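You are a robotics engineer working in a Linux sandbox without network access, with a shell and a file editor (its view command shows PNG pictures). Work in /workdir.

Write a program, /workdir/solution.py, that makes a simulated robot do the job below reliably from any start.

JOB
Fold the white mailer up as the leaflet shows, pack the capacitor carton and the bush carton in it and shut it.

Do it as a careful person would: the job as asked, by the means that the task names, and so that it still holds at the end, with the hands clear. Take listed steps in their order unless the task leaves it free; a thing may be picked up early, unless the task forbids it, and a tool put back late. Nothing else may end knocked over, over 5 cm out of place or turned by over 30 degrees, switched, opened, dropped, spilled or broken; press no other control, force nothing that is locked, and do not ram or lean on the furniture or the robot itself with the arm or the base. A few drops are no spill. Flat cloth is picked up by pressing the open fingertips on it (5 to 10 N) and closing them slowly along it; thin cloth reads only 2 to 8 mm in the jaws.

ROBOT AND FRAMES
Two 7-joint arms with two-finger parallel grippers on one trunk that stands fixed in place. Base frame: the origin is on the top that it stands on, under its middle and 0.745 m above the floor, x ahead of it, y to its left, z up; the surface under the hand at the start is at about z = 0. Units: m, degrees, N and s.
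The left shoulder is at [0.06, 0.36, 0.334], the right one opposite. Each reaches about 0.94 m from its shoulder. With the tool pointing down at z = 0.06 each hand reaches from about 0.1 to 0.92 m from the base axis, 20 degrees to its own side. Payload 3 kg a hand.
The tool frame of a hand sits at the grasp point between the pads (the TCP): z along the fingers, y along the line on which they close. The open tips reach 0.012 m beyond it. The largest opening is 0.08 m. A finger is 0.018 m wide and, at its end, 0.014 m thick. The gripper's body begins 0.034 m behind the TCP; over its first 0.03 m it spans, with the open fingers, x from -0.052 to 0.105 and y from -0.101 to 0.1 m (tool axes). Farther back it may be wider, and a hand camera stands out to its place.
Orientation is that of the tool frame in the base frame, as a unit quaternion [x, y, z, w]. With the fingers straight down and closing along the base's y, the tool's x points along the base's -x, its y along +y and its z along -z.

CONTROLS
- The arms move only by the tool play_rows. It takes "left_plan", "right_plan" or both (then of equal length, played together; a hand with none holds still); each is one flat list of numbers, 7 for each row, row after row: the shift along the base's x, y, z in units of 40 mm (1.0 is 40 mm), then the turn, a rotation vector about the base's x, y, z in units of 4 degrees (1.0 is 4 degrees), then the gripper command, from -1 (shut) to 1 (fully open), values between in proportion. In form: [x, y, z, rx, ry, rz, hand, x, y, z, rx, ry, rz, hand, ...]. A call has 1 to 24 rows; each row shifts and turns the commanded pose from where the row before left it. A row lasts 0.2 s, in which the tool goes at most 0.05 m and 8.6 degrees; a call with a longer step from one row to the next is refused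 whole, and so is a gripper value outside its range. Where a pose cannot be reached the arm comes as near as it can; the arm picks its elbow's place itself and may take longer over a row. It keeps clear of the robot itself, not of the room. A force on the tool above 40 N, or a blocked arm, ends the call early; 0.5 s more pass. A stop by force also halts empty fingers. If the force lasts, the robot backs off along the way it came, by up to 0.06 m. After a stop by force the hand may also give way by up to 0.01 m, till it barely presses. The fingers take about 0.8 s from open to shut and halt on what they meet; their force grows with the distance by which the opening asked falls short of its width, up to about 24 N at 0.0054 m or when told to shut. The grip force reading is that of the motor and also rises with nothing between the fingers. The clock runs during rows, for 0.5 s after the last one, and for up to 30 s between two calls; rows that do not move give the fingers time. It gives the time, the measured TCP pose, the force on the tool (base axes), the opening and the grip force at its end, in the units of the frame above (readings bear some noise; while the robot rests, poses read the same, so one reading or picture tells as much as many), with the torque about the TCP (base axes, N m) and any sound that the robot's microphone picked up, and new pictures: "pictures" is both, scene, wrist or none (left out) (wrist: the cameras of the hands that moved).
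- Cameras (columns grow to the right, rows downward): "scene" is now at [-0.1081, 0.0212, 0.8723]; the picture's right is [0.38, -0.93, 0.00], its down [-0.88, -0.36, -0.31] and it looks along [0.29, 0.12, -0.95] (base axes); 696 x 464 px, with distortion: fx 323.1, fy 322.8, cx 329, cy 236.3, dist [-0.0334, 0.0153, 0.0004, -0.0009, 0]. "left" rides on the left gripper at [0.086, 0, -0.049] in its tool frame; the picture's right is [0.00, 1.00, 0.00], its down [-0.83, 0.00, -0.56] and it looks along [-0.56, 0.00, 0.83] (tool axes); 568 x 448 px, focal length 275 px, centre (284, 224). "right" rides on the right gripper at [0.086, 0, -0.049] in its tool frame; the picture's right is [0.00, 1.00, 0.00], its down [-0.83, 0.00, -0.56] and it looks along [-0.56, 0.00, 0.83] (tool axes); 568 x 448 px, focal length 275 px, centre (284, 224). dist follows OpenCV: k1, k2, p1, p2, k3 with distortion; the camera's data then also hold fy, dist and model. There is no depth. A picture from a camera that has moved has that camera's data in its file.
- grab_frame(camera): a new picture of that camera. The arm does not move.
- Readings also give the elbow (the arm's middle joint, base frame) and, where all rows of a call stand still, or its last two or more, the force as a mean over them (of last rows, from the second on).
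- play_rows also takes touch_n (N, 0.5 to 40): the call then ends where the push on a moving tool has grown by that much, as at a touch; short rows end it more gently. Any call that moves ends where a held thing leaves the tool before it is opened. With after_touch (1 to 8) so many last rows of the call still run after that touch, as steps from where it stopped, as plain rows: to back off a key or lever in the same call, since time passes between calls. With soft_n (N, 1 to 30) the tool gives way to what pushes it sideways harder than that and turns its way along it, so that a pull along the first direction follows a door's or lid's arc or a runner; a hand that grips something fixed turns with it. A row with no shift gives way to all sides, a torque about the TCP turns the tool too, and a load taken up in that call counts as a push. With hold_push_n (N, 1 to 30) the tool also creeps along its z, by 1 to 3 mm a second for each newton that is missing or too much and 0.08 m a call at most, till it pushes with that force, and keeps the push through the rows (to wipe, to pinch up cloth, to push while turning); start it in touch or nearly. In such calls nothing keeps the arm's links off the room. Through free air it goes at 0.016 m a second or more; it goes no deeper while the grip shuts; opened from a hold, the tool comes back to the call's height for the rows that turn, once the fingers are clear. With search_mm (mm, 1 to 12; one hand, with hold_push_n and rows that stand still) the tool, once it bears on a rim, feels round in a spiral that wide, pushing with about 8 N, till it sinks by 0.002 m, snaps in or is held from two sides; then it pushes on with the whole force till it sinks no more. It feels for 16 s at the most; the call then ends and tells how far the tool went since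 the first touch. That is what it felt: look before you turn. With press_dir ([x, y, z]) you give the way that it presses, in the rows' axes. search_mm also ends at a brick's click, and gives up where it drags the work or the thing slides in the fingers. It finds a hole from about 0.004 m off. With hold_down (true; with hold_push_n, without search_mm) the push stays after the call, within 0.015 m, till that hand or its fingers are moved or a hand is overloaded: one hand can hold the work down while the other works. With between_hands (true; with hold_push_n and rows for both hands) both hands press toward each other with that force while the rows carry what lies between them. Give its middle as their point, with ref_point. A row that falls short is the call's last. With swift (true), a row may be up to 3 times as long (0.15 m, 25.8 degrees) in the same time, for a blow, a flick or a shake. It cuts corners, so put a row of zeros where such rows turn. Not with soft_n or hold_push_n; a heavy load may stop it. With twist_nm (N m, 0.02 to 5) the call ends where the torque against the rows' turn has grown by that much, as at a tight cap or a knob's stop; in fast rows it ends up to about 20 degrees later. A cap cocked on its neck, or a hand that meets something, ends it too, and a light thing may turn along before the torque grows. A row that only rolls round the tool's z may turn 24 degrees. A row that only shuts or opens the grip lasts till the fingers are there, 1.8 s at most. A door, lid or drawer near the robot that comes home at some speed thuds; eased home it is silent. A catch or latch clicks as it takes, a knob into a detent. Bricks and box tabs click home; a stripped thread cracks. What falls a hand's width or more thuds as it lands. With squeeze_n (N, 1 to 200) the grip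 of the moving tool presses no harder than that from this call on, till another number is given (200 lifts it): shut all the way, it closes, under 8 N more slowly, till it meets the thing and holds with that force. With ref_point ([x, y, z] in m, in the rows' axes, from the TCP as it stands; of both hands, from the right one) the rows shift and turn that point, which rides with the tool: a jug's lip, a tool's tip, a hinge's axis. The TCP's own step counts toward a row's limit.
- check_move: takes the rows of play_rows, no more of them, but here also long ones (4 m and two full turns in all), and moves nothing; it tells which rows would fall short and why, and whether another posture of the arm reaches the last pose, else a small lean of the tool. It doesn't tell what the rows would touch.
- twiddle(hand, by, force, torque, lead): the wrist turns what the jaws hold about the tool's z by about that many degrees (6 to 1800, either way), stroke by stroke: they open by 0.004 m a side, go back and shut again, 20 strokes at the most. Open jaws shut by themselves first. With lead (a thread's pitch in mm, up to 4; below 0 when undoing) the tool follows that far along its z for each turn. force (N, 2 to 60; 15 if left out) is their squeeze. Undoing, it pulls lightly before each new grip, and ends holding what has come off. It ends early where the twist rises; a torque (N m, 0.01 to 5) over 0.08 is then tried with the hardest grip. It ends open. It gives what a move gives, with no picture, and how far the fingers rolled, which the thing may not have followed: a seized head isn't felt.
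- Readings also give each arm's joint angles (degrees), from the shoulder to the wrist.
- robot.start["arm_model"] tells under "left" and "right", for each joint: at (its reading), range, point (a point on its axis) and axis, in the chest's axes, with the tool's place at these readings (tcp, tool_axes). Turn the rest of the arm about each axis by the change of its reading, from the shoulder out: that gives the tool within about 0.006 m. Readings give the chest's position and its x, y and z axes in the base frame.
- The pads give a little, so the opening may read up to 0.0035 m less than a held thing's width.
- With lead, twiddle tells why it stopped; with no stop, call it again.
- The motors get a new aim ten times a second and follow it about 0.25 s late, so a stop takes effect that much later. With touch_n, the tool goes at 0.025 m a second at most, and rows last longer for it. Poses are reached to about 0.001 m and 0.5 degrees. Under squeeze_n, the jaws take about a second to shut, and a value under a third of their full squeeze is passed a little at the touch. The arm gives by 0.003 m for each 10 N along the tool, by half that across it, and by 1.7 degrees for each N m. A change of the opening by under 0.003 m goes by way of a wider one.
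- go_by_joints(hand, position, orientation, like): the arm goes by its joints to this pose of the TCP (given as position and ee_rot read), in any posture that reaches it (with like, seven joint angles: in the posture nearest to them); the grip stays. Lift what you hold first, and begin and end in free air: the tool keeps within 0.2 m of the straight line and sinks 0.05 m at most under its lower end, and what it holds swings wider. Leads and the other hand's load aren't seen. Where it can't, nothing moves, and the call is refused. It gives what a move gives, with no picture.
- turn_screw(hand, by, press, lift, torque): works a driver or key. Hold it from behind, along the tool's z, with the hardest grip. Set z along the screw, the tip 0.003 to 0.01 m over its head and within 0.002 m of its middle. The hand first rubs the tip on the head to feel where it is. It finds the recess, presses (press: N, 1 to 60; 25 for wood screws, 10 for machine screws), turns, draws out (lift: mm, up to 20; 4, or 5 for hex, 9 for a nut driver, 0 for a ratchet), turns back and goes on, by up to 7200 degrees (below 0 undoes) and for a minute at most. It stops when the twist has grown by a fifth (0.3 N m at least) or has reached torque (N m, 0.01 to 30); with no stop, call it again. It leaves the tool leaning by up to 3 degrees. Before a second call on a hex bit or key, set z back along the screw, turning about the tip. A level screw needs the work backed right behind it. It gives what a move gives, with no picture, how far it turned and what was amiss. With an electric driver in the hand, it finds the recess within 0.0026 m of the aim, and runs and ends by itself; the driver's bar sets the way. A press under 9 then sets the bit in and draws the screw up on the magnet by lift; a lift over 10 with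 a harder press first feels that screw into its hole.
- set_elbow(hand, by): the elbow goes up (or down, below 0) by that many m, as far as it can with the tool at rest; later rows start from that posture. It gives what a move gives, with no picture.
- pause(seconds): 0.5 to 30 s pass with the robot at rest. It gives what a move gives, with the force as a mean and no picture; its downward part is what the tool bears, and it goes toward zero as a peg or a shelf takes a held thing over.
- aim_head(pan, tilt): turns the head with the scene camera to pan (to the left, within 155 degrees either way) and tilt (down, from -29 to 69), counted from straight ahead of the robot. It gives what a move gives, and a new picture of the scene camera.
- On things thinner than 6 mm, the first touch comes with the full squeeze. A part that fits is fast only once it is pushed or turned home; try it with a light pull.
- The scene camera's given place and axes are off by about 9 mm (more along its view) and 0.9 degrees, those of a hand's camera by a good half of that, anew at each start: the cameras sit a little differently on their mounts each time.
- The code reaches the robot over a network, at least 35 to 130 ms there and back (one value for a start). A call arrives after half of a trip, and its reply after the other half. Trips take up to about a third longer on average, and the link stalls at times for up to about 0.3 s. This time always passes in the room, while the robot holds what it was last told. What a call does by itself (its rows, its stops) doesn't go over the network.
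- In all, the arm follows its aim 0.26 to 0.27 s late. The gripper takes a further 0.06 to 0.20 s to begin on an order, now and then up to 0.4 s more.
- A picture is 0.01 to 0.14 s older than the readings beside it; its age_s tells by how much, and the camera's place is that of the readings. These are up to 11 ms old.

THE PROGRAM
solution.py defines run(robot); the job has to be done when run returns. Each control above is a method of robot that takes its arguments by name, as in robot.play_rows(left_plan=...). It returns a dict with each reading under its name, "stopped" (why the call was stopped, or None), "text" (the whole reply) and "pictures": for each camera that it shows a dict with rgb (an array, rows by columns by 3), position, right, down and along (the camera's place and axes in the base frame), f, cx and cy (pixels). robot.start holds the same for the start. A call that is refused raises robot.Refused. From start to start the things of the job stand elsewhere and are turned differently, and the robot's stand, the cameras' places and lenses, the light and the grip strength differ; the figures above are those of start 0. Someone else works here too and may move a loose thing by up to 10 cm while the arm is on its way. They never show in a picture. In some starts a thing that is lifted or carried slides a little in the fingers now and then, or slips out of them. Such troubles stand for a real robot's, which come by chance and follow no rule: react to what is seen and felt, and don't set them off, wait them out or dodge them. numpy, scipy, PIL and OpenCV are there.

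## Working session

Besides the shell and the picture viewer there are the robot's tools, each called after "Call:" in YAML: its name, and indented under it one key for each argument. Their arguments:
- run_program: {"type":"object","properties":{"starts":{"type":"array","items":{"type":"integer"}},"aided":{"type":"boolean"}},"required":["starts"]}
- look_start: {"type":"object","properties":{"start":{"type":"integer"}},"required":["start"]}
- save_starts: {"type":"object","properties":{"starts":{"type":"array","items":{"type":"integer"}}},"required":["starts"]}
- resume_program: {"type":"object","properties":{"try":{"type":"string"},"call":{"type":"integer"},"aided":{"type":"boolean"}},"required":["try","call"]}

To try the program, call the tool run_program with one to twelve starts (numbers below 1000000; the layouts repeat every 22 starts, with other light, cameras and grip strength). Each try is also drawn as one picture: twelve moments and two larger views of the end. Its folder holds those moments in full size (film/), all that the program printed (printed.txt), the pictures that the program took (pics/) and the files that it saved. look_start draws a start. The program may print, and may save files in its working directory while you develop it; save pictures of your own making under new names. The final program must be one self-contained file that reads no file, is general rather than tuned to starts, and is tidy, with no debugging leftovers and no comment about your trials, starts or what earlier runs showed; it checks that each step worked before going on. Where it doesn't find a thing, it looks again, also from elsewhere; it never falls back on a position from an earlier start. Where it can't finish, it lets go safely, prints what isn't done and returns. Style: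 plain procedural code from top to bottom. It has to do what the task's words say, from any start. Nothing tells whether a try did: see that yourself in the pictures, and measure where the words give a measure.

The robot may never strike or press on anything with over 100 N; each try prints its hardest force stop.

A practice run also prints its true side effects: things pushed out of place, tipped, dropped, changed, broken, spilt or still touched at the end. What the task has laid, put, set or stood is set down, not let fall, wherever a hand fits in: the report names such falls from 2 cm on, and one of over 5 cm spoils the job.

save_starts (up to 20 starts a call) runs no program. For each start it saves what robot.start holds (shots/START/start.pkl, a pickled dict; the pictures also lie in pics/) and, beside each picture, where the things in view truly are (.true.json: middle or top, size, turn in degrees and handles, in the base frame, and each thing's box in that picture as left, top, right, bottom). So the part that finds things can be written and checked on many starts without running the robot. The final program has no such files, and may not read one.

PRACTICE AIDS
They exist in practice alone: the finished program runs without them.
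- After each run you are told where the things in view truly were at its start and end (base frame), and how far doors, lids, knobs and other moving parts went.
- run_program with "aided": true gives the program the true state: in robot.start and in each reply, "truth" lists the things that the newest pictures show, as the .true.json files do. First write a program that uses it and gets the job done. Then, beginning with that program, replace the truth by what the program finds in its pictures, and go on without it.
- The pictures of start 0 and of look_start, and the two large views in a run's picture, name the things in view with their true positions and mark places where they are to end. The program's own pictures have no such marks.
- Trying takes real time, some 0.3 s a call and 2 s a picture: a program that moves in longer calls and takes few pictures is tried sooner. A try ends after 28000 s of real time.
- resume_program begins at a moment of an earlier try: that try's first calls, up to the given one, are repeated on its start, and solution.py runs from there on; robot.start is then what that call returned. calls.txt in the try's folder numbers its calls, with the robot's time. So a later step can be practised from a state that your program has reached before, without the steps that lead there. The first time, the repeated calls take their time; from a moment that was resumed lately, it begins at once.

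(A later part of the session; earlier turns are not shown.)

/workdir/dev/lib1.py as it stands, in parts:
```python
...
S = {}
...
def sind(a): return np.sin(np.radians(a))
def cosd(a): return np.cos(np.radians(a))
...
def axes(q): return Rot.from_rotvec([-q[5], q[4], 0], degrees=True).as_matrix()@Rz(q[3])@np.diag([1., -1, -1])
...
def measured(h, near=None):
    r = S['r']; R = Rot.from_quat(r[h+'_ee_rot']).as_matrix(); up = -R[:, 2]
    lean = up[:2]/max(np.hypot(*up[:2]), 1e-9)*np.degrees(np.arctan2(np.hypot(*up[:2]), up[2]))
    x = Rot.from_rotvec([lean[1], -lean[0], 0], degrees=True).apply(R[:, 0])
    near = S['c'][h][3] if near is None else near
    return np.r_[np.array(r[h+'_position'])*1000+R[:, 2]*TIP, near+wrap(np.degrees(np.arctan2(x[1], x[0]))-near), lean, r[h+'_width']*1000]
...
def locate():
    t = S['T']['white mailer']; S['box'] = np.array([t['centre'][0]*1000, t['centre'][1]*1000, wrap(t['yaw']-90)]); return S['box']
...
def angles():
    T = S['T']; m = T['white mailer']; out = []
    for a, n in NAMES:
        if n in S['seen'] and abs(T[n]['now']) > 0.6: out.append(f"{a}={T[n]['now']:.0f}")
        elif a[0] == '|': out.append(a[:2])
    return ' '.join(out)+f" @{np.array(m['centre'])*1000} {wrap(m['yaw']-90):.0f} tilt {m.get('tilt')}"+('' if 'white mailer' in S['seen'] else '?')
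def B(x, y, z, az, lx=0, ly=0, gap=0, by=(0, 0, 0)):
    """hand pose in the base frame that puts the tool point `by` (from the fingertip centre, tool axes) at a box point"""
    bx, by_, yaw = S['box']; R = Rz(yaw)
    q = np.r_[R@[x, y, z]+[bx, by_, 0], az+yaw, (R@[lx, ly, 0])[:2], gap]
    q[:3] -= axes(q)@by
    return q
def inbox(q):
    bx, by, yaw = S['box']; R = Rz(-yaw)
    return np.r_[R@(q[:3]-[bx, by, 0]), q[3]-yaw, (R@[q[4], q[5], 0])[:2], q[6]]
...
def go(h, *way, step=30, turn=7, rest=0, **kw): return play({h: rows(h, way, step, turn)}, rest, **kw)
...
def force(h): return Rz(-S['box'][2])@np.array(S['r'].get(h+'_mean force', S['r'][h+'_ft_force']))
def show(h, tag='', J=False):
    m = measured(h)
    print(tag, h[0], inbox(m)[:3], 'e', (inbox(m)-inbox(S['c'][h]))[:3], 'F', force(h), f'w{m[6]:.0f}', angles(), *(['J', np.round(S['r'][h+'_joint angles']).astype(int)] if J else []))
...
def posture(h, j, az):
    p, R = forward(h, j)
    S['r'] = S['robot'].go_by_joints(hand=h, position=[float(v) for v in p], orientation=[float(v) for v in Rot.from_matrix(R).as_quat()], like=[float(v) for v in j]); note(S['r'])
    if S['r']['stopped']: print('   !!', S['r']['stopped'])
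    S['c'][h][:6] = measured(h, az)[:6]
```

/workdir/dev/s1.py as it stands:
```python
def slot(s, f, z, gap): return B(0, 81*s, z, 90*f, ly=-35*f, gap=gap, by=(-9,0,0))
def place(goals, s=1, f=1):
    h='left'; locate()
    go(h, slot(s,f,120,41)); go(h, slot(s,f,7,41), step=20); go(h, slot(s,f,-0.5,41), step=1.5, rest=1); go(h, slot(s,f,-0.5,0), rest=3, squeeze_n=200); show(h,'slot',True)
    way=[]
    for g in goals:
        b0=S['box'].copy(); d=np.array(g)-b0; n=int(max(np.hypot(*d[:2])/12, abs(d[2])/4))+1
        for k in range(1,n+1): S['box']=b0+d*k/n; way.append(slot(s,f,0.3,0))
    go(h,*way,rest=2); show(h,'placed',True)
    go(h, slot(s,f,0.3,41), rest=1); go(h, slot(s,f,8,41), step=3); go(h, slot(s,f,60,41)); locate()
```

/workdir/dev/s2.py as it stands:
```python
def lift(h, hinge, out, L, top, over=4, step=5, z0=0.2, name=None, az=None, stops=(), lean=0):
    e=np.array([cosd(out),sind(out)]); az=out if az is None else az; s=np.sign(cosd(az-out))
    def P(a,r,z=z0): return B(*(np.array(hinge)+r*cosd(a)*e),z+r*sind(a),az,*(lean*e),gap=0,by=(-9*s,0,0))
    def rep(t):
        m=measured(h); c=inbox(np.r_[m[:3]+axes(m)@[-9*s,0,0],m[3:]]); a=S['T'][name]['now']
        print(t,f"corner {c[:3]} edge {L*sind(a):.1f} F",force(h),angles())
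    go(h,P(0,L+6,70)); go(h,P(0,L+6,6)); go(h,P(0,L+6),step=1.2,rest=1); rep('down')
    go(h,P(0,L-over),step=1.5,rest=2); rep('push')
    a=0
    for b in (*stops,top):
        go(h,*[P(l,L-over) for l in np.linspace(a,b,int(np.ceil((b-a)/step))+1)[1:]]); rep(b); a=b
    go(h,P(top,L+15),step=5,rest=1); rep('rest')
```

```bash
cd /workdir && grep -h -o "stopped in row.\{0,110\}" runs/*/texts.txt runs/*/printed.txt | sed 's/row [0-9]*/row/' | sort | uniq -c; grep -B3 -A25 "stopped in row" runs/032_start0/texts.txt | cut -c1-400
```

```text
     27 stopped in row (left hand): the force on the tool passed its limit at 40 N (the readings are from after the stop); the com
      1 stopped in row (left hand): the force on the tool passed its limit at 41 N (the readings are from after the stop); the com
      1 stopped in row (left hand): the force on the tool passed its limit at 42 N (the readings are from after the stop); the com
      1 stopped in row (left hand): the force on the tool passed its limit at 43 N (the readings are from after the stop); the co
      1 stopped in row (left hand): the force on the tool passed its limit at 43 N (the readings are from after the stop); the com
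      2 stopped in row (right hand): the arm was blocked (forearm on something outside); the commanded pose is now the measured on
      4 stopped in row (right hand): the arm was blocked (upper arm on something outside); the commanded pose is now the measured 
      2 stopped in row (right hand): the arm was blocked; the commanded pose is now the measured one
      2 stopped in row (right hand): the force on the tool changed by as much as was asked; the commanded pose now lies on the ro
      1 stopped in row (right hand): the force on the tool passed its limit at 40 N (the readings are from after the stop); the c
chest axes: [[1.0, 0.0, 0.0], [0.0, 1.0, 0.0], [0.0, 0.0, 1.0]]
head pan, tilt: [22.2, 71.7]
stops so far: 1, the hardest at 40 N
stopped in row 8 (left hand): the force on the tool passed its limit at 40 N (the readings are from after the stop); the commanded pose is now the measured one
====
time_s: 26.0
left_position: [0.1701, -0.0744, 0.0154]
left_ee_rot: [-0.181, 0.984, 0.0, 0.0]
left_ft_force: [-1.2, -0.9, 1.0]
left_wrist_torque: [0.02, -0.01, -0.01]
left_width: 0.0701
left_finger_force: 0.0
left_joint angles: [68.4, 25.4, 5.1, 144.1, -11.6, 10.9, 105.2]
left_elbow: [0.1298, 0.1601, 0.5853]
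right_position: [0.3044, -0.034, 0.0164]
right_ee_rot: [0.983, 0.183, -0.001, 0.001]
right_ft_force: [0.0, -0.6, -0.3]
right_wrist_torque: [0.01, 0.02, -0.02]
right_width: 0.0
right_finger_force: 17.7
right_joint angles: [151.9, -60.8, -114.7, 143.4, -90.1, 52.6, -92.3]
right_elbow: [0.3508, -0.4327, 0.4551]
right joints allow a turn about the tool's z of: [210.0, -110.0]
chest position: [-0.0, -0.0, 0.3341]
chest axes: [[1.0, 0.0, 0.0], [0.0, 1.0, 0.0], [0.0, 0.0, 1.0]]
head pan, tilt: [22.2, 71.7]
stops so far: 1, the hardest at 40 N
====
time_s: 26.8
```

View /workdir/runs/032_start0/film.png

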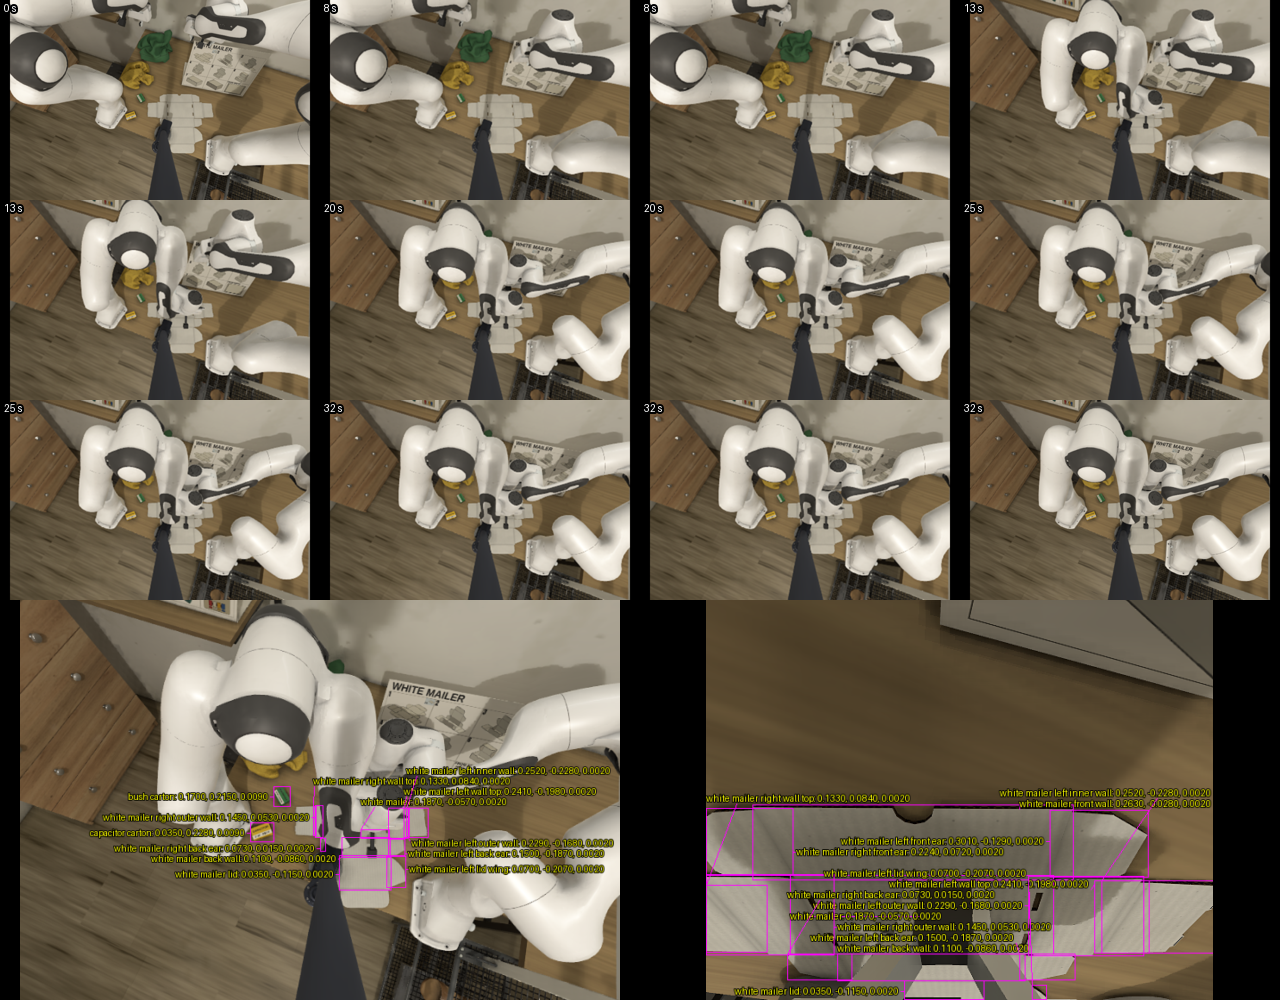

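```bash
cd /workdir
cat dev/lib1.py dev/s1.py dev/s2.py > solution.py; cat >> solution.py <<'EOF'
def main():
    A,H='left','right'
    go(H, [330,-100,200,-160,0,0,80], B(-25,0,60,-180,gap=80), B(-25,0,7,-180,gap=80)); go(H, B(-25,0,-4.5,-180,gap=80), step=1.2, rest=2); show(H,'hold',True)
    go(A,[400,200,300,90,0,0,0],[380,50,200,21,0,0,0]); show(A,'',True)
    lift(A,(52.5,26),0,58.5,50,name='front wall',stops=(5,10,20,35)); show(A,'',True); show(H,'',True)
EOF
```

```text
(no output)
```

Call:
run_program:
  starts: [0]
  aided: true

```text
start 0: the program ran to its end; ended at 27 s after 14 calls; force stops 0; side effects: spares mailer is still touched; picture: runs/033_start0/film.png
truly, at the start (base frame, m): white mailer middle [0.19, -0.055, 0.002], turned 111.0 degrees; capacitor carton middle [0.035, 0.228, 0.009], turned -47.0 degrees; white mailer inside top [0.187, -0.057, 0.003], turned 111.0 degrees; bush carton middle [0.17, 0.215, 0.009], turned -129.0 degrees; mailer leaflet middle [0.495, -0.199, 0.133], turned -80.0 degrees; yellow t-shirt middle [0.311, 0.308, 0.032], its own corners (two of the hem, then the upper outer ends) [[0.29, 0.365, 0.001], [0.337, 0.315, 0.001], [0.301, 0.202, 0.004], [0.275, 0.28, 0.001]], the middle of its top edge [0.278, 0.293, 0.059], 18% lying open; switch base leaflet middle [0.579, 0.662, 0.468], turned -90.0 degrees; green shorts middle [0.601, 0.264, 0.031], its own corners (two of the hem, then the upper outer ends) [[0.638, 0.233, 0.001], [0.675, 0.33, 0.002], [0.484, 0.33, 0.002], [0.559, 0.211, 0.002]], the middle of its top edge [0.5, 0.178, 0.001], 22% lying open; white mailer left front ear middle [0.304, -0.127, 0.002], turned to -0.0 degrees (shut 90.0, open 0.0); white mailer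 front wall middle [0.267, -0.026, 0.002], turned to 0.0 degrees (shut 90.0, open 0.0); white mailer right front ear middle [0.227, 0.075, 0.002], turned to -0.0 degrees (shut 90.0, open 0.0); white mailer left outer wall middle [0.233, -0.165, 0.002], turned to -0.0 degrees (shut 90.0, open 0.0); white mailer left wall top middle [0.245, -0.196, 0.002], turned to 0.0 degrees (shut 90.0, open 0.0); white mailer left inner wall middle [0.256, -0.226, 0.002], turned to 0.0 degrees (shut 90.0, open 0.0)
truly, at the end (base frame, m): white mailer middle [0.189, -0.055, 0.002], turned 111.0 degrees; capacitor carton middle [0.035, 0.228, 0.009], turned -47.0 degrees; white mailer inside top [0.186, -0.056, 0.003], turned 111.0 degrees; bush carton middle [0.17, 0.215, 0.009], turned -129.0 degrees; white mailer back wall middle [0.113, -0.084, 0.002], turned to 0.0 degrees (shut 90.0, open 0.0); white mailer front wall middle [0.266, -0.025, 0.002], turned to 0.2 degrees (shut 90.0, open 0.0); white mailer right front ear middle [0.226, 0.075, 0.002], turned to -0.0 degrees (shut 90.0, open 0.0); white mailer right outer wall middle [0.147, 0.055, 0.002], turned to 0.0 degrees (shut 90.0, open 0.0); white mailer left outer wall middle [0.232, -0.165, 0.002], turned to 0.0 degrees (shut 90.0, open 0.0); white mailer right back ear middle [0.075, 0.017, 0.002], turned to 0.0 degrees (shut 90.0, open 0.0); white mailer lid middle [0.038, -0.114, 0.002], turned to -0.0 degrees (shut 90.0, open 0.0); white mailer left front ear middle [0.304, -0.126, 0.002], turned to 0.0 degrees (shut 90.0, open 0.0); white mailer right wall top middle [0.135, 0.086, 0.002], turned to -0.0 degrees (shut 90.0, open 0.0); white mailer left lid wing middle [0.073, -0.206, 0.002], turned to -0.0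 degrees (shut 90.0, open 0.0); white mailer right inner wall middle [0.123, 0.116, 0.002], turned to -0.0 degrees (shut 90.0, open 0.0); white mailer tuck flap middle [-0.033, -0.141, 0.002], turned to -0.0 degrees (shut 90.0, open 0.0)
truly, parts that move: white mailer left front ear turns from 90 (shut) to 0 (open) degrees: -0 at the start, -0 to -0 on the way, 0 at the end; white mailer front wall turns from 90 (shut) to 0 (open) degrees: 0 at the start, 0 to 9 on the way, 0.2 at the end; white mailer right front ear turns from 90 (shut) to 0 (open) degrees: -0 at the start, -0 to -0 on the way, -0 at the end; white mailer left outer wall turns from 90 (shut) to 0 (open) degrees: -0 at the start, -0 to -0 on the way, 0 at the end; white mailer left wall top turns from 90 (shut) to 0 (open) degrees: 0 at the start, 0 to 0 on the way, -0 at the end; white mailer left inner wall turns from 90 (shut) to 0 (open) degrees: 0 at the start, 0 to 0 on the way, 0 at the end; white mailer back wall turns from 90 (shut) to 0 (open) degrees: -0 at the start, -0 to -0 on the way, 0 at the end; white mailer right back ear turns from 90 (shut) to 0 (open) degrees: 0 at the start, 0 to 0 on the way, 0 at the end
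hold r [-24.8   0.    2.9] e [0.2 0.  7.4] F [ 0.1 -4.3 22.4] w80 |+ |- @[190. -55.   2.] 21 tilt 0 J [ 69  18  -6 166 -29  -4  71]
 l [216.2  29.7 199. ] e [ 1.1 -0.2 -1. ] F [-0.5  0.6 -0.9] w0 |+ |- @[190. -55.   2.] 21 tilt 0 J [  46   -6   -2  146   -1   40 -115]
down corner [117.1  26.6   0.1] edge 0.0 F [0.7 0.1 1.7] |+ |- @[190. -55.   2.] 21 tilt 0
push corner [111.4  25.8   0.1] edge 0.0 F [8.8 2.5 0.2] |+ |- @[190. -55.   2.] 21 tilt 0
5 corner [111.2  25.6   5. ] edge 5.1 F [ 7.5  1.7 -1.9] F=5 |+ |- @[190. -55.   2.] 21 tilt 0
10 corner [110.2  25.9   9.3] edge 9.2 F [ 8.3  1.  -1.4] F=9 |+ |- @[190. -55.   2.] 21 tilt 0
20 corner [105.3  25.8  19.4] edge 0.2 F [-0.9  0.   0.3] |+ |- @[189. -55.   2.] 21 tilt 0
35 corner [97.9 25.3 30.7] edge 0.2 F [-0.2 -0.2 -0.5] |+ |- @[189. -55.   2.] 21 tilt 0
50 corner [89.2 25.2 39.9] edge 0.2 F [ 0.2  0.3 -0.9] |+ |- @[189. -55.   2.] 21 tilt 0
rest corner [100.1  24.6  55.9] edge 0.2 F [-0.6 -0.3 -0.1] |+ |- @[189. -55.   2.] 21 tilt 0
 l [109.1  24.6  55.9] e [ 0.4 -1.4 -0.6] F [-0.6 -0.3 -0.1] w0 |+ |- @[189. -55.   2.] 21 tilt 0 J [ 55  13   2 152  -3  15 -99]
 r [-25.2   0.6   2.9] e [-0.2  0.6  7.4] F [-1.  -3.1 21.8] w80 |+ |- @[189. -55.   2.] 21 tilt 0 J [ 69  18  -6 166 -29  -4  71]
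```

```bash
cd /workdir && cat > dev/s2.py <<'EOF'
def lift(h, hinge, out, L, top, over=4, step=5, z0=0.3, name=None, az=None, stops=(), lean=0, dig=4, l0=-2):
    e=np.array([cosd(out),sind(out)]); az=out if az is None else az; s=np.sign(cosd(az-out))
    def P(a,r,z=z0): return B(*(np.array(hinge)+r*cosd(a)*e),z+r*sind(a),az,*(min(lean,l0+a)*e),gap=0,by=(-9*s,0,0))
    def rep(t):
        m=measured(h); c=inbox(np.r_[m[:3]+axes(m)@[-9*s,0,0],m[3:]]); a=S['T'][name]['now']
        print(t,f"corner {c[:2]} {c[2]:.2f} edge {L*sind(a):.2f} F",force(h),angles())
    go(h,P(0,L+5,70)); go(h,P(0,L+5,6)); go(h,P(0,L+5),P(0,L-over),step=1.5,rest=1); rep('push')
    go(h,P(0,L-over,-dig),step=1.5,rest=1); rep('dig')
    go(h,P(0,L-over),step=1.5,rest=1); rep('0')
    a=0
    for b in (*stops,top):
        go(h,*[P(l,L-over) for l in np.linspace(a,b,int(np.ceil((b-a)/step))+1)[1:]]); rep(b); a=b
    go(h,P(top,L+15),step=5,rest=1); rep('rest')
EOF
cat dev/lib1.py dev/s1.py dev/s2.py > solution.py; cat >> solution.py <<'EOF'
def main():
    A,H='left','right'
    go(H, [330,-100,200,-160,0,0,80], B(-25,0,60,-180,gap=80), B(-25,0,7,-180,gap=80)); go(H, B(-25,0,-4.5,-180,gap=80), step=1.2, rest=2); show(H,'hold',True)
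    go(A,[400,200,300,90,0,0,0],[380,50,200,21,0,0,0]); show(A,'',True)
    lift(A,(52.5,26),0,58.5,50,name='front wall',stops=(5,10,20,35),lean=10); show(A,'',True); show(H,'',True)
EOF
```

```text
(no output)
```

Call:
run_program:
  starts: [0]
  aided: true

```text
start 0: the program ran to its end; ended at 28 s after 15 calls; force stops 0; side effects: spares mailer is still touched; picture: runs/034_start0/film.png
truly, at the start (base frame, m): white mailer middle [0.19, -0.055, 0.002], turned 111.0 degrees; capacitor carton middle [0.035, 0.228, 0.009], turned -47.0 degrees; white mailer inside top [0.187, -0.057, 0.003], turned 111.0 degrees; bush carton middle [0.17, 0.215, 0.009], turned -129.0 degrees; mailer leaflet middle [0.495, -0.199, 0.133], turned -80.0 degrees; yellow t-shirt middle [0.311, 0.308, 0.032], its own corners (two of the hem, then the upper outer ends) [[0.29, 0.365, 0.001], [0.337, 0.315, 0.001], [0.301, 0.202, 0.004], [0.275, 0.28, 0.001]], the middle of its top edge [0.278, 0.293, 0.059], 18% lying open; switch base leaflet middle [0.579, 0.662, 0.468], turned -90.0 degrees; green shorts middle [0.601, 0.264, 0.031], its own corners (two of the hem, then the upper outer ends) [[0.638, 0.233, 0.001], [0.675, 0.33, 0.002], [0.484, 0.33, 0.002], [0.559, 0.211, 0.002]], the middle of its top edge [0.5, 0.178, 0.001], 22% lying open; white mailer left front ear middle [0.304, -0.127, 0.002], turned to -0.0 degrees (shut 90.0, open 0.0); white mailer front wall middle [0.267, -0.026, 0.002], turned to 0.0 degrees (shut 90.0, open 0.0); white mailer right front ear middle [0.227, 0.075, 0.002], turned to -0.0 degrees (shut 90.0, open 0.0); white mailer left outer wall middle [0.233, -0.165, 0.002], turned to -0.0 degrees (shut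 90.0, open 0.0); white mailer left wall top middle [0.245, -0.196, 0.002], turned to 0.0 degrees (shut 90.0, open 0.0); white mailer left inner wall middle [0.256, -0.226, 0.002], turned to 0.0 degrees (shut 90.0, open 0.0)
truly, at the end (base frame, m): white mailer middle [0.189, -0.055, 0.002], turned 111.0 degrees; capacitor carton middle [0.035, 0.228, 0.009], turned -47.0 degrees; white mailer inside top [0.185, -0.056, 0.003], turned 111.0 degrees; bush carton middle [0.17, 0.215, 0.009], turned -129.0 degrees; white mailer back wall middle [0.113, -0.085, 0.002], turned to 0.0 degrees (shut 90.0, open 0.0); white mailer front wall middle [0.265, -0.025, 0.002], turned to 0.0 degrees (shut 90.0, open 0.0); white mailer right front ear middle [0.225, 0.075, 0.002], turned to 0.0 degrees (shut 90.0, open 0.0); white mailer right outer wall middle [0.146, 0.055, 0.002], turned to 0.0 degrees (shut 90.0, open 0.0); white mailer left outer wall middle [0.232, -0.165, 0.002], turned to 0.0 degrees (shut 90.0, open 0.0); white mailer right back ear middle [0.075, 0.016, 0.002], turned to 0.0 degrees (shut 90.0, open 0.0); white mailer lid middle [0.038, -0.114, 0.002], turned to -0.0 degrees (shut 90.0, open 0.0); white mailer left front ear middle [0.303, -0.126, 0.002], turned to 0.0 degrees (shut 90.0, open 0.0); white mailer right wall top middle [0.134, 0.086, 0.002], turned to -0.0 degrees (shut 90.0, open 0.0); white mailer left lid wing middle [0.074, -0.206, 0.002], turned to -0.0 degrees (shut 90.0, open 0.0); white mailer right inner wall middle [0.122, 0.116, 0.002], turned to -0.0 degrees (shut 90.0, open 0.0); white mailer tuck flap middle [-0.034, -0.142, 0.002], turned to -0.0 degrees (shut 90.0, open 0.0)
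truly, parts that move: white mailer left front ear turns from 90 (shut) to 0 (open) degrees: -0 at the start, -0 to -0 on the way, 0 at the end; white mailer front wall turns from 90 (shut) to 0 (open) degrees: 0 at the start, 0 to 8.9 on the way, 0 at the end; white mailer right front ear turns from 90 (shut) to 0 (open) degrees: -0 at the start, -0 to -0 on the way, 0 at the end; white mailer left outer wall turns from 90 (shut) to 0 (open) degrees: -0 at the start, -0 to -0 on the way, 0 at the end; white mailer left wall top turns from 90 (shut) to 0 (open) degrees: 0 at the start, 0 to 0 on the way, -0 at the end; white mailer left inner wall turns from 90 (shut) to 0 (open) degrees: 0 at the start, 0 to 0 on the way, 0 at the end; white mailer back wall turns from 90 (shut) to 0 (open) degrees: -0 at the start, -0 to -0 on the way, 0 at the end; white mailer right outer wall turns from 90 (shut) to 0 (open) degrees: -0 at the start, -0 to -0 on the way, 0 at the end
hold r [-24.9  -0.2   2.9] e [ 0.1 -0.2  7.4] F [ 0.5 -6.7 23.1] w80 |+ |- @[190. -55.   2.] 21 tilt 0 J [ 68  18  -6 165 -32  -4  74]
 l [216.5  29.7 199.3] e [ 1.5 -0.2 -0.7] F [-0.5  0.5 -0.9] w0 |+ |- @[190. -55.   2.] 21 tilt 0 J [  46   -6   -2  146    0   41 -115]
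push corner [110.8  25.9] 1.47 edge 1.43 F [ 7.7 -0.6 -0.2] F=1 |+ |- @[190. -55.   2.] 21 tilt 0
dig corner [110.8  26. ] 0.00 edge -0.00 F [6.2 2.8 8.3] |+ |- @[190. -55.   2.] 21 tilt 0
0 corner [110.5  26.1] 1.28 edge 1.23 F [ 6.2 -0.1  0. ] F=1 |+ |- @[189. -55.   2.] 21 tilt 0
5 corner [109.8  26.1] 6.20 edge 5.10 F [ 7.4  0.4 -1.1] F=5 |+ |- @[189. -55.   2.] 21 tilt 0
10 corner [109.4  26. ] 10.93 edge 9.05 F [ 6.4  0.4 -2. ] F=9 |+ |- @[189. -55.   2.] 21 tilt 0
20 corner [104.6  26. ] 19.50 edge -0.00 F [-1.   0.6  0.6] |+ |- @[189. -55.   2.] 21 tilt 0
35 corner [99.2 25.5] 29.90 edge -0.00 F [-0.   0.4  0.7] |+ |- @[189. -55.   2.] 21 tilt 0
50 corner [89.  25.7] 41.70 edge -0.00 F [-0.8 -0.1 -0.3] |+ |- @[189. -55.   2.] 21 tilt 0
rest corner [101.6  25.3] 56.80 edge 0.00 F [-0.1 -0.1  0.3] |+ |- @[189. -55.   2.] 21 tilt 0
 l [110.5  25.3  55.2] e [ 1.9 -0.7  0.2] F [-0.1 -0.1  0.3] w0 |+ |- @[189. -55.   2.] 21 tilt 0 J [  24   15   30  150    7   19 -113]
 r [-25.7   0.8   3.1] e [-0.7  0.8  7.6] F [-2.2 -2.5 23. ] w80 |+ |- @[189. -55.   2.] 21 tilt 0 J [ 69  18  -7 165 -32  -4  74]
```

```bash
cd /workdir && cat > dev/s2.py <<'EOF'
def lift(h, hinge, out, L, top, over=4, step=5, z0=-0.3, name=None, az=None, stops=(), lean=0):
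    e=np.array([cosd(out),sind(out)]); az=out if az is None else az; s=np.sign(cosd(az-out))
    def P(a,r,z=z0): return B(*(np.array(hinge)+r*cosd(a)*e),z+r*sind(a),az,*(lean*e),gap=0,by=(-9*s,0,0))
    def rep(t):
        m=measured(h); c=inbox(np.r_[m[:3]+axes(m)@[-9*s,0,0],m[3:]]); a=S['T'][name]['now']
        print(t,f"corner {c[:2]} {c[2]:.2f} edge {L*sind(a):.2f} F",force(h),angles())
    go(h,P(0,L+4,70)); go(h,P(0,L+4,6)); go(h,P(0,L+4,0.2),step=1.2,rest=1); go(h,P(0,L,0.2),P(0,L-over),step=1.2,rest=1); rep('push')
    a=0
    for b in (*stops,top):
        go(h,*[P(l,L-over) for l in np.linspace(a,b,int(np.ceil((b-a)/step))+1)[1:]]); rep(b); a=b
    go(h,P(top,L+15),step=5,rest=1); rep('rest')
EOF
cat dev/lib1.py dev/s1.py dev/s2.py > solution.py; cat >> solution.py <<'EOF'
def main():
    A,H='left','right'
    go(H, [330,-100,200,-160,0,0,80], B(-25,0,60,-180,gap=80), B(-25,0,7,-180,gap=80)); go(H,B(-25,0,2,-180,gap=80), B(-23.5,-1.5,-6,-180,gap=80), step=1.2, rest=2); show(H,'hold',True)
    go(A,[400,200,300,90,0,0,0],[380,50,200,21,0,0,0])
    lift(A,(52.5,26),0,58.5,50,name='front wall',stops=(10,20),over=6.5); show(H,'',True)
EOF
```

```text
(no output)
```

Call:
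run_program:
  starts: [0]
  aided: true

```text
start 0: the program ran to its end; ended at 26 s after 12 calls; force stops 0; side effects: spares mailer is still touched; picture: runs/035_start0/film.png
truly, at the start (base frame, m): white mailer middle [0.19, -0.055, 0.002], turned 111.0 degrees; capacitor carton middle [0.035, 0.228, 0.009], turned -47.0 degrees; white mailer inside top [0.187, -0.057, 0.003], turned 111.0 degrees; bush carton middle [0.17, 0.215, 0.009], turned -129.0 degrees; mailer leaflet middle [0.495, -0.199, 0.133], turned -80.0 degrees; yellow t-shirt middle [0.311, 0.308, 0.032], its own corners (two of the hem, then the upper outer ends) [[0.29, 0.365, 0.001], [0.337, 0.315, 0.001], [0.301, 0.202, 0.004], [0.275, 0.28, 0.001]], the middle of its top edge [0.278, 0.293, 0.059], 18% lying open; switch base leaflet middle [0.579, 0.662, 0.468], turned -90.0 degrees; green shorts middle [0.601, 0.264, 0.031], its own corners (two of the hem, then the upper outer ends) [[0.638, 0.233, 0.001], [0.675, 0.33, 0.002], [0.484, 0.33, 0.002], [0.559, 0.211, 0.002]], the middle of its top edge [0.5, 0.178, 0.001], 22% lying open; white mailer left front ear middle [0.304, -0.127, 0.002], turned to -0.0 degrees (shut 90.0, open 0.0); white mailer front wall middle [0.267, -0.026, 0.002], turned to 0.0 degrees (shut 90.0, open 0.0); white mailer right front ear middle [0.227, 0.075, 0.002], turned to -0.0 degrees (shut 90.0, open 0.0); white mailer left outer wall middle [0.233, -0.165, 0.002], turned to -0.0 degrees (shut 90.0, open 0.0); white mailer left wall top middle [0.245, -0.196, 0.002], turned to 0.0 degrees (shut 90.0, open 0.0); white mailer left inner wall middle [0.256, -0.226, 0.002], turned to 0.0 degrees (shut 90.0, open 0.0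)
truly, at the end (base frame, m): white mailer middle [0.19, -0.055, 0.002], turned 111.0 degrees; capacitor carton middle [0.035, 0.228, 0.009], turned -47.0 degrees; white mailer inside top [0.186, -0.056, 0.003], turned 111.0 degrees; bush carton middle [0.17, 0.215, 0.009], turned -129.0 degrees; white mailer back wall middle [0.114, -0.085, 0.002], turned to 0.0 degrees (shut 90.0, open 0.0); white mailer front wall middle [0.265, -0.025, 0.011], turned to 18.8 degrees (shut 90.0, open 0.0); white mailer right front ear middle [0.224, 0.075, 0.011], turned to 0.0 degrees (shut 90.0, open 0.0); white mailer right outer wall middle [0.147, 0.055, 0.002], turned to 0.0 degrees (shut 90.0, open 0.0); white mailer left outer wall middle [0.233, -0.164, 0.002], turned to 0.0 degrees (shut 90.0, open 0.0); white mailer right back ear middle [0.076, 0.016, 0.002], turned to 0.0 degrees (shut 90.0, open 0.0); white mailer lid middle [0.039, -0.114, 0.002], turned to -0.0 degrees (shut 90.0, open 0.0); white mailer left front ear middle [0.303, -0.126, 0.011], turned to 0.0 degrees (shut 90.0, open 0.0); white mailer right wall top middle [0.135, 0.086, 0.002], turned to -0.0 degrees (shut 90.0, open 0.0); white mailer left lid wing middle [0.075, -0.206, 0.002], turned to -0.0 degrees (shut 90.0, open 0.0); white mailer right inner wall middle [0.123, 0.116, 0.002], turned to -0.0 degrees (shut 90.0, open 0.0); white mailer tuck flap middle [-0.032, -0.142, 0.002], turned to -0.0 degrees (shut 90.0, open 0.0)
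truly, parts that move: white mailer left front ear turns from 90 (shut) to 0 (open) degrees: -0 at the start, -0 to -0 on the way, 0 at the end; white mailer front wall turns from 90 (shut) to 0 (open) degrees: 0 at the start, 0 to 46.5 on the way, 18.8 at the end; white mailer right front ear turns from 90 (shut) to 0 (open) degrees: -0 at the start, -0 to -0 on the way, 0 at the end; white mailer left outer wall turns from 90 (shut) to 0 (open) degrees: -0 at the start, -0 to -0 on the way, 0 at the end; white mailer left wall top turns from 90 (shut) to 0 (open) degrees: 0 at the start, 0 to 0 on the way, -0 at the end; white mailer left inner wall turns from 90 (shut) to 0 (open) degrees: 0 at the start, 0 to 0 on the way, 0 at the end; white mailer back wall turns from 90 (shut) to 0 (open) degrees: -0 at the start, -0 to -0 on the way, 0 at the end; white mailer right back ear turns from 90 (shut) to 0 (open) degrees: 0 at the start, 0 to 0 on the way, 0 at the end
hold r [-25.2  -0.1   2.8] e [-1.7  1.4  8.8] F [-9.3 -0.8 26.8] w80 |+ |- @[190. -55.   2.] 21 tilt 0 J [ 68  18  -6 166 -29  -4  71]
push corner [111.9  25.1] 0.22 edge -0.00 F [15.   0.5  3.9] |+ |- @[191. -55.   2.] 21 tilt 0
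10 corner [110.7  25.7] 8.60 edge 8.44 F [15.9 -1.6 -0.3] F=8 |+ |- @[190. -55.   2.] 21 tilt 0
20 corner [108.8  25.9] 17.90 edge 17.59 F [17.   0.9  1. ] F=18 |+ |- @[190. -55.   2.] 21 tilt 0
50 corner [93.5 25.7] 43.12 edge 42.43 F [16.1  4.  10.6] F=46 |+ |- @[190. -55.   2.] 21 tilt 0
rest corner [100.5  26.3] 55.77 edge 18.85 F [-0.8  0.8 -0.1] F=19 |+ |- @[190. -55.   2.] 21 tilt 0
 r [-25.2   0.2   2.8] e [-1.7  1.7  8.8] F [-9.6 -0.8 26.8] w80 F=19 |+ |- @[190. -55.   2.] 21 tilt 0 J [ 68  18  -6 166 -29  -4  71]
```

```bash
cd /workdir
cat > dev/s2.py <<'EOF'
def lift(h, hinge, out, L, top, over=4, step=5, z0=-0.3, az=None, stops=(), lean=0, leave=True):
    e=np.array([cosd(out),sind(out)]); az=out if az is None else az; s=np.sign(cosd(az-out))
    def P(a,r,z=z0): return B(*(np.array(hinge)+r*cosd(a)*e),z+r*sind(a),az,*(lean*a/top*e),gap=0,by=(-9*s,0,0))
    go(h,P(0,L+4,70)); go(h,P(0,L+4,6)); go(h,P(0,L+4,0.2),step=1.2,rest=1); go(h,P(0,L,0.2),P(0,L-over),step=1.2,rest=1); show(h,'push',True)
    a=0
    for b in (*stops,top):
        go(h,*[P(l,L-over) for l in np.linspace(a,b,int(np.ceil((b-a)/step))+1)[1:]]); show(h,b); a=b
    if leave: go(h,P(top,L+15),step=5,rest=1); show(h,'rest')
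def wall(a,gap,y=26,r=18,az=90): return B(52.5+r*cosd(a),y,1.5+r*sind(a),az,lx=90-a,gap=gap)
def carry(h,f,goals):
    way=[]
    for g in goals:
        b0=S['box'].copy(); d=np.array(g)-b0; n=int(max(np.hypot(*d[:2])/15, abs(d[2])/5))+1
        for k in range(1,n+1): S['box']=b0+d*k/n; way.append(f())
    go(h,*way,rest=1)
def front():
    A,H='left','right'
    go(H, [330,-100,200,-160,0,0,80], B(-32,0,60,-180,gap=80), B(-32,0,7,-180,gap=80)); go(H,B(-32,0,2,-180,gap=80), B(-31,-1.5,-6,-180,gap=80), step=1.2, rest=2); show(H,'hold',True)
    go(A,[400,200,300,90,0,0,0],[380,50,200,21,0,0,0])
    lift(A,(52.5,26),0,58.5,75,over=6,lean=8)
    go(A,B(150,26,110,0,gap=80))
    go(H,B(-32,0,20,-180,gap=80),step=5); go(H,B(0,0,100,-180,gap=80),[330,-160,200,-160,0,0,80],[400,-300,320,-160,0,0,80]); show(H,'away',True)
EOF
cat dev/lib1.py dev/s1.py dev/s2.py > solution.py; cat >> solution.py <<'EOF'
def main():
    A,H='left','right'
    front(); locate()
    go(A,B(70,26,110,90,gap=80),B(70,26,12,90,gap=80)); show(A,'around',True)
    go(A,B(62,26,15,90,gap=30),wall(90,0),step=2.5,rest=2); show(A,'grip',True)
    for a in (120,135,145):
        go(A,*[wall(b,0) for b in (a-10,a-5,a)],rest=1); show(A,a,True); print(S['r']['left_wrist_torque'])
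    go(A,*[wall(b,0) for b in range(140,79,-10)],rest=1); show(A,'back',True)
    carry(A,lambda:wall(80,0),[(230,-100,10)]); show(A,'carry',True)
    go(A,wall(80,40),rest=1); show(A,'open',True)
EOF
```

```text
(no output)
```

Call:
run_program:
  starts: [0]
  aided: true

```text
start 0: the program ran to its end; ended at 51 s after 21 calls; force stops 3, the hardest at 43 N; side effects: none; picture: runs/036_start0/film.png
truly, at the start (base frame, m): white mailer middle [0.19, -0.055, 0.002], turned 111.0 degrees; capacitor carton middle [0.035, 0.228, 0.009], turned -47.0 degrees; white mailer inside top [0.187, -0.057, 0.003], turned 111.0 degrees; bush carton middle [0.17, 0.215, 0.009], turned -129.0 degrees; mailer leaflet middle [0.495, -0.199, 0.133], turned -80.0 degrees; yellow t-shirt middle [0.311, 0.308, 0.032], its own corners (two of the hem, then the upper outer ends) [[0.29, 0.365, 0.001], [0.337, 0.315, 0.001], [0.301, 0.202, 0.004], [0.275, 0.28, 0.001]], the middle of its top edge [0.278, 0.293, 0.059], 18% lying open; switch base leaflet middle [0.579, 0.662, 0.468], turned -90.0 degrees; green shorts middle [0.601, 0.264, 0.031], its own corners (two of the hem, then the upper outer ends) [[0.638, 0.233, 0.001], [0.675, 0.33, 0.002], [0.484, 0.33, 0.002], [0.559, 0.211, 0.002]], the middle of its top edge [0.5, 0.178, 0.001], 22% lying open; white mailer left front ear middle [0.304, -0.127, 0.002], turned to -0.0 degrees (shut 90.0, open 0.0); white mailer front wall middle [0.267, -0.026, 0.002], turned to 0.0 degrees (shut 90.0, open 0.0); white mailer right front ear middle [0.227, 0.075, 0.002], turned to -0.0 degrees (shut 90.0, open 0.0); white mailer left outer wall middle [0.233, -0.165, 0.002], turned to -0.0 degrees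 (shut 90.0, open 0.0); white mailer left wall top middle [0.245, -0.196, 0.002], turned to 0.0 degrees (shut 90.0, open 0.0); white mailer left inner wall middle [0.256, -0.226, 0.002], turned to 0.0 degrees (shut 90.0, open 0.0)
truly, at the end (base frame, m): white mailer middle [0.231, -0.1, 0.002], turned 100.0 degrees; capacitor carton middle [0.035, 0.228, 0.009], turned -47.0 degrees; white mailer inside top [0.227, -0.101, 0.003], turned 100.0 degrees; bush carton middle [0.17, 0.215, 0.009], turned -129.0 degrees; white mailer front wall middle [0.292, -0.089, 0.029], turned to 69.6 degrees (shut 90.0, open 0.0); white mailer right front ear middle [0.273, 0.017, 0.028], turned to -0.0 degrees (shut 90.0, open 0.0); white mailer right outer wall middle [0.21, 0.016, 0.002], turned to 0.6 degrees (shut 90.0, open 0.0); white mailer left front ear middle [0.311, -0.195, 0.028], turned to 0.0 degrees (shut 90.0, open 0.0); white mailer right wall top middle [0.204, 0.049, 0.002], turned to -0.0 degrees (shut 90.0, open 0.0); white mailer back wall middle [0.15, -0.114, 0.002], turned to 0.0 degrees (shut 90.0, open 0.0); white mailer left outer wall middle [0.251, -0.216, 0.002], turned to 0.4 degrees (shut 90.0, open 0.0); white mailer right back ear middle [0.132, -0.008, 0.002], turned to 0.6 degrees (shut 90.0, open 0.0); white mailer right inner wall middle [0.199, 0.08, 0.003], turned to -0.0 degrees (shut 90.0, open 0.0); white mailer left wall top middle [0.257, -0.249, 0.002], turned to -0.0 degrees (shut 90.0, open 0.0); white mailer left back ear middle [0.17, -0.22, 0.002], turned to 0.2 degrees (shut 90.0, open 0.0); white mailer left inner wall middle [0.263, -0.28, 0.002], turned to -0.0 degrees (shut 90.0, open 0.0)
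truly, parts that move: white mailer left front ear turns from 90 (shut) to 0 (open) degrees: -0 at the start, -0 to -0 on the way, 0 at the end; white mailer front wall turns from 90 (shut) to 0 (open) degrees: 0 at the start, 0 to 124.6 on the way, 69.6 at the end; white mailer right front ear turns from 90 (shut) to 0 (open) degrees: -0 at the start, -0 to -0 on the way, -0 at the end; white mailer left outer wall turns from 90 (shut) to 0 (open) degrees: -0 at the start, -0 to 0.7 on the way, 0.4 at the end; white mailer left wall top turns from 90 (shut) to 0 (open) degrees: 0 at the start, 0 to 0 on the way, -0 at the end; white mailer left inner wall turns from 90 (shut) to 0 (open) degrees: 0 at the start, 0 to 0 on the way, -0 at the end; white mailer back wall turns from 90 (shut) to 0 (open) degrees: -0 at the start, -0 to 3.7 on the way, 0 at the end; white mailer right back ear turns from 90 (shut) to 0 (open) degrees: 0 at the start, 0 to 0.6 on the way, 0.6 at the end
hold r [-32.2  -0.2   2.8] e [-1.2  1.3  8.8] F [-5.8 -3.9 27.1] w80 |+ |- @[190. -55.   2.] 21 tilt 0 J [ 70  18  -8 166 -35  -4  76]
push l [120.5  25.3   0.2] e [ 6.5 -0.7  0.5] F [11.2 -0.   3.6] w0 |+ |- @[191. -55.   2.] 21 tilt 0 J [ 54  24   1 149  -5   7 -98]
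75 l [79.1 24.8 55.9] e [ 4.1 -1.2  6.8] F [ 9.   6.3 18.5] w0 F=72 |+ |- @[190. -55.   2.] 21 tilt 0
rest l [81.4 25.4 69.5] e [ 1.  -0.6  0.1] F [-0.1  0.  -0.1] w0 F=34 |+ |- @[190. -55.   2.] 21 tilt 0
away r [ 108.9 -302.9  321.6] e [0.6 1.1 1.6] F [-0.6  0.1  0.4] w80 F=34 |+ |- @[190. -55.   2.] 21 tilt 0 J [ 18 -37  -7 153  -5  64  -6]
around l [69.  25.9 12.5] e [-1.  -0.1  0.5] F [ 0.1 -0.1 -0.1] w80 F=34 |+ |- @[190. -55.   2.] 21 tilt 0 J [ 50  21   9 151 -22   9  10]
grip l [52.  25.2 23.3] e [-0.5 -0.8  3.8] F [-2.7  1.3  8.6] w6 F=77 |+ |- @[183. -59.   2.] 21 tilt 0 J [ 48  19  12 152 -19  10  10]
120 l [43.8 24.3 19.4] e [ 0.3 -1.7  2.3] F [-1.7  0.6  8.3] w3 F=119 |+ |- @[192. -57.   2.] 21 tilt 0 J [ 93  22 -19 145 -55  28  58]
[0.0, 0.1, 0.01]
   !! ['stopped in row 3 (left hand): the force on the tool passed its limit at 40 N (the readings are from after the stop); the commanded pose is now the measured one']
135 l [41.8 24.5 18.5] e [0. 0. 0.] F [-1.   0.6  0.4] w3 F=125 |+ |- @[191. -56.   2.] 21 tilt 0 J [ 96  24 -19 143 -56  33  62]
[0.01, 0.16, -0.04]
   !! ['stopped in row 3 (left hand): the force on the tool passed its limit at 43 N (the readings are from after the stop); the commanded pose is now the measured one']
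145 l [37.9 23.2 22.1] e [0. 0. 0.] F [1.3 0.4 1.1] w3 F=124 B=2 |+ o=1 |- @[188. -58.   4.] 21 tilt 2 J [ 62  23  14 142 -69  46  69]
[-0.07, 0.05, 0.09]
   !! ['stopped in row 2 (left hand): the force on the tool passed its limit at 42 N (the readings are from after the stop); the commanded pose is now the measured one']
back l [35.6 23.1 24.5] e [0. 0. 0.] F [-0.2 -2.   0.1] w3 F=124 B=4 |+ o=1 |- o=1 @[186. -59.   5.] 20 tilt 4 J [ 64  24  15 141 -68  48  70]
carry l [56.3 25.5 20.8] e [ 0.6 -0.5  1.5] F [-1.1  2.2  9.7] w3 F=80 |+ |- @[ 230. -100.    2.] 10 tilt 0 J [ 16  34  39 136 -30  24  -2]
open l [56.5 25.6 20.8] e [ 0.8 -0.4  1.6] F [-0.   0.1 -0. ] w40 F=70 |+ |- @[ 231. -100.    2.] 10 tilt 0 J [ 16  34  39 136 -30  25  -2]
```

```bash
cd /workdir
cat >> dev/s2.py <<'EOF'
def front2():
    A,H='left','right'
    locate()
    go(A,B(70,26,110,90,gap=80),B(70,26,14,90,gap=80))
    go(A,B(64,26,18,90,gap=36),B(58,26,30,90,gap=14),wall(90,0,r=39),step=2.5,rest=2); show(A,'grip',True)
    go(A,*[wall(b,0,r=39) for b in (100,110,120,128)],rest=1); show(A,128,True)
    go(A,*[wall(b,0,r=39) for b in range(120,79,-10)]); show(A,'back',True)
    carry(A,lambda:wall(80,0,r=39),[(240,-125,0),(285,-140,0)]); show(A,'carry',True)
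    go(A,wall(80,30,r=39),rest=1); go(A,wall(85,30,r=110)); locate()
EOF
cat dev/lib1.py dev/s1.py dev/s2.py > solution.py; cat >> solution.py <<'EOF'
def main():
    A,H='left','right'
    front(); front2()
EOF
```

```text
(no output)
```

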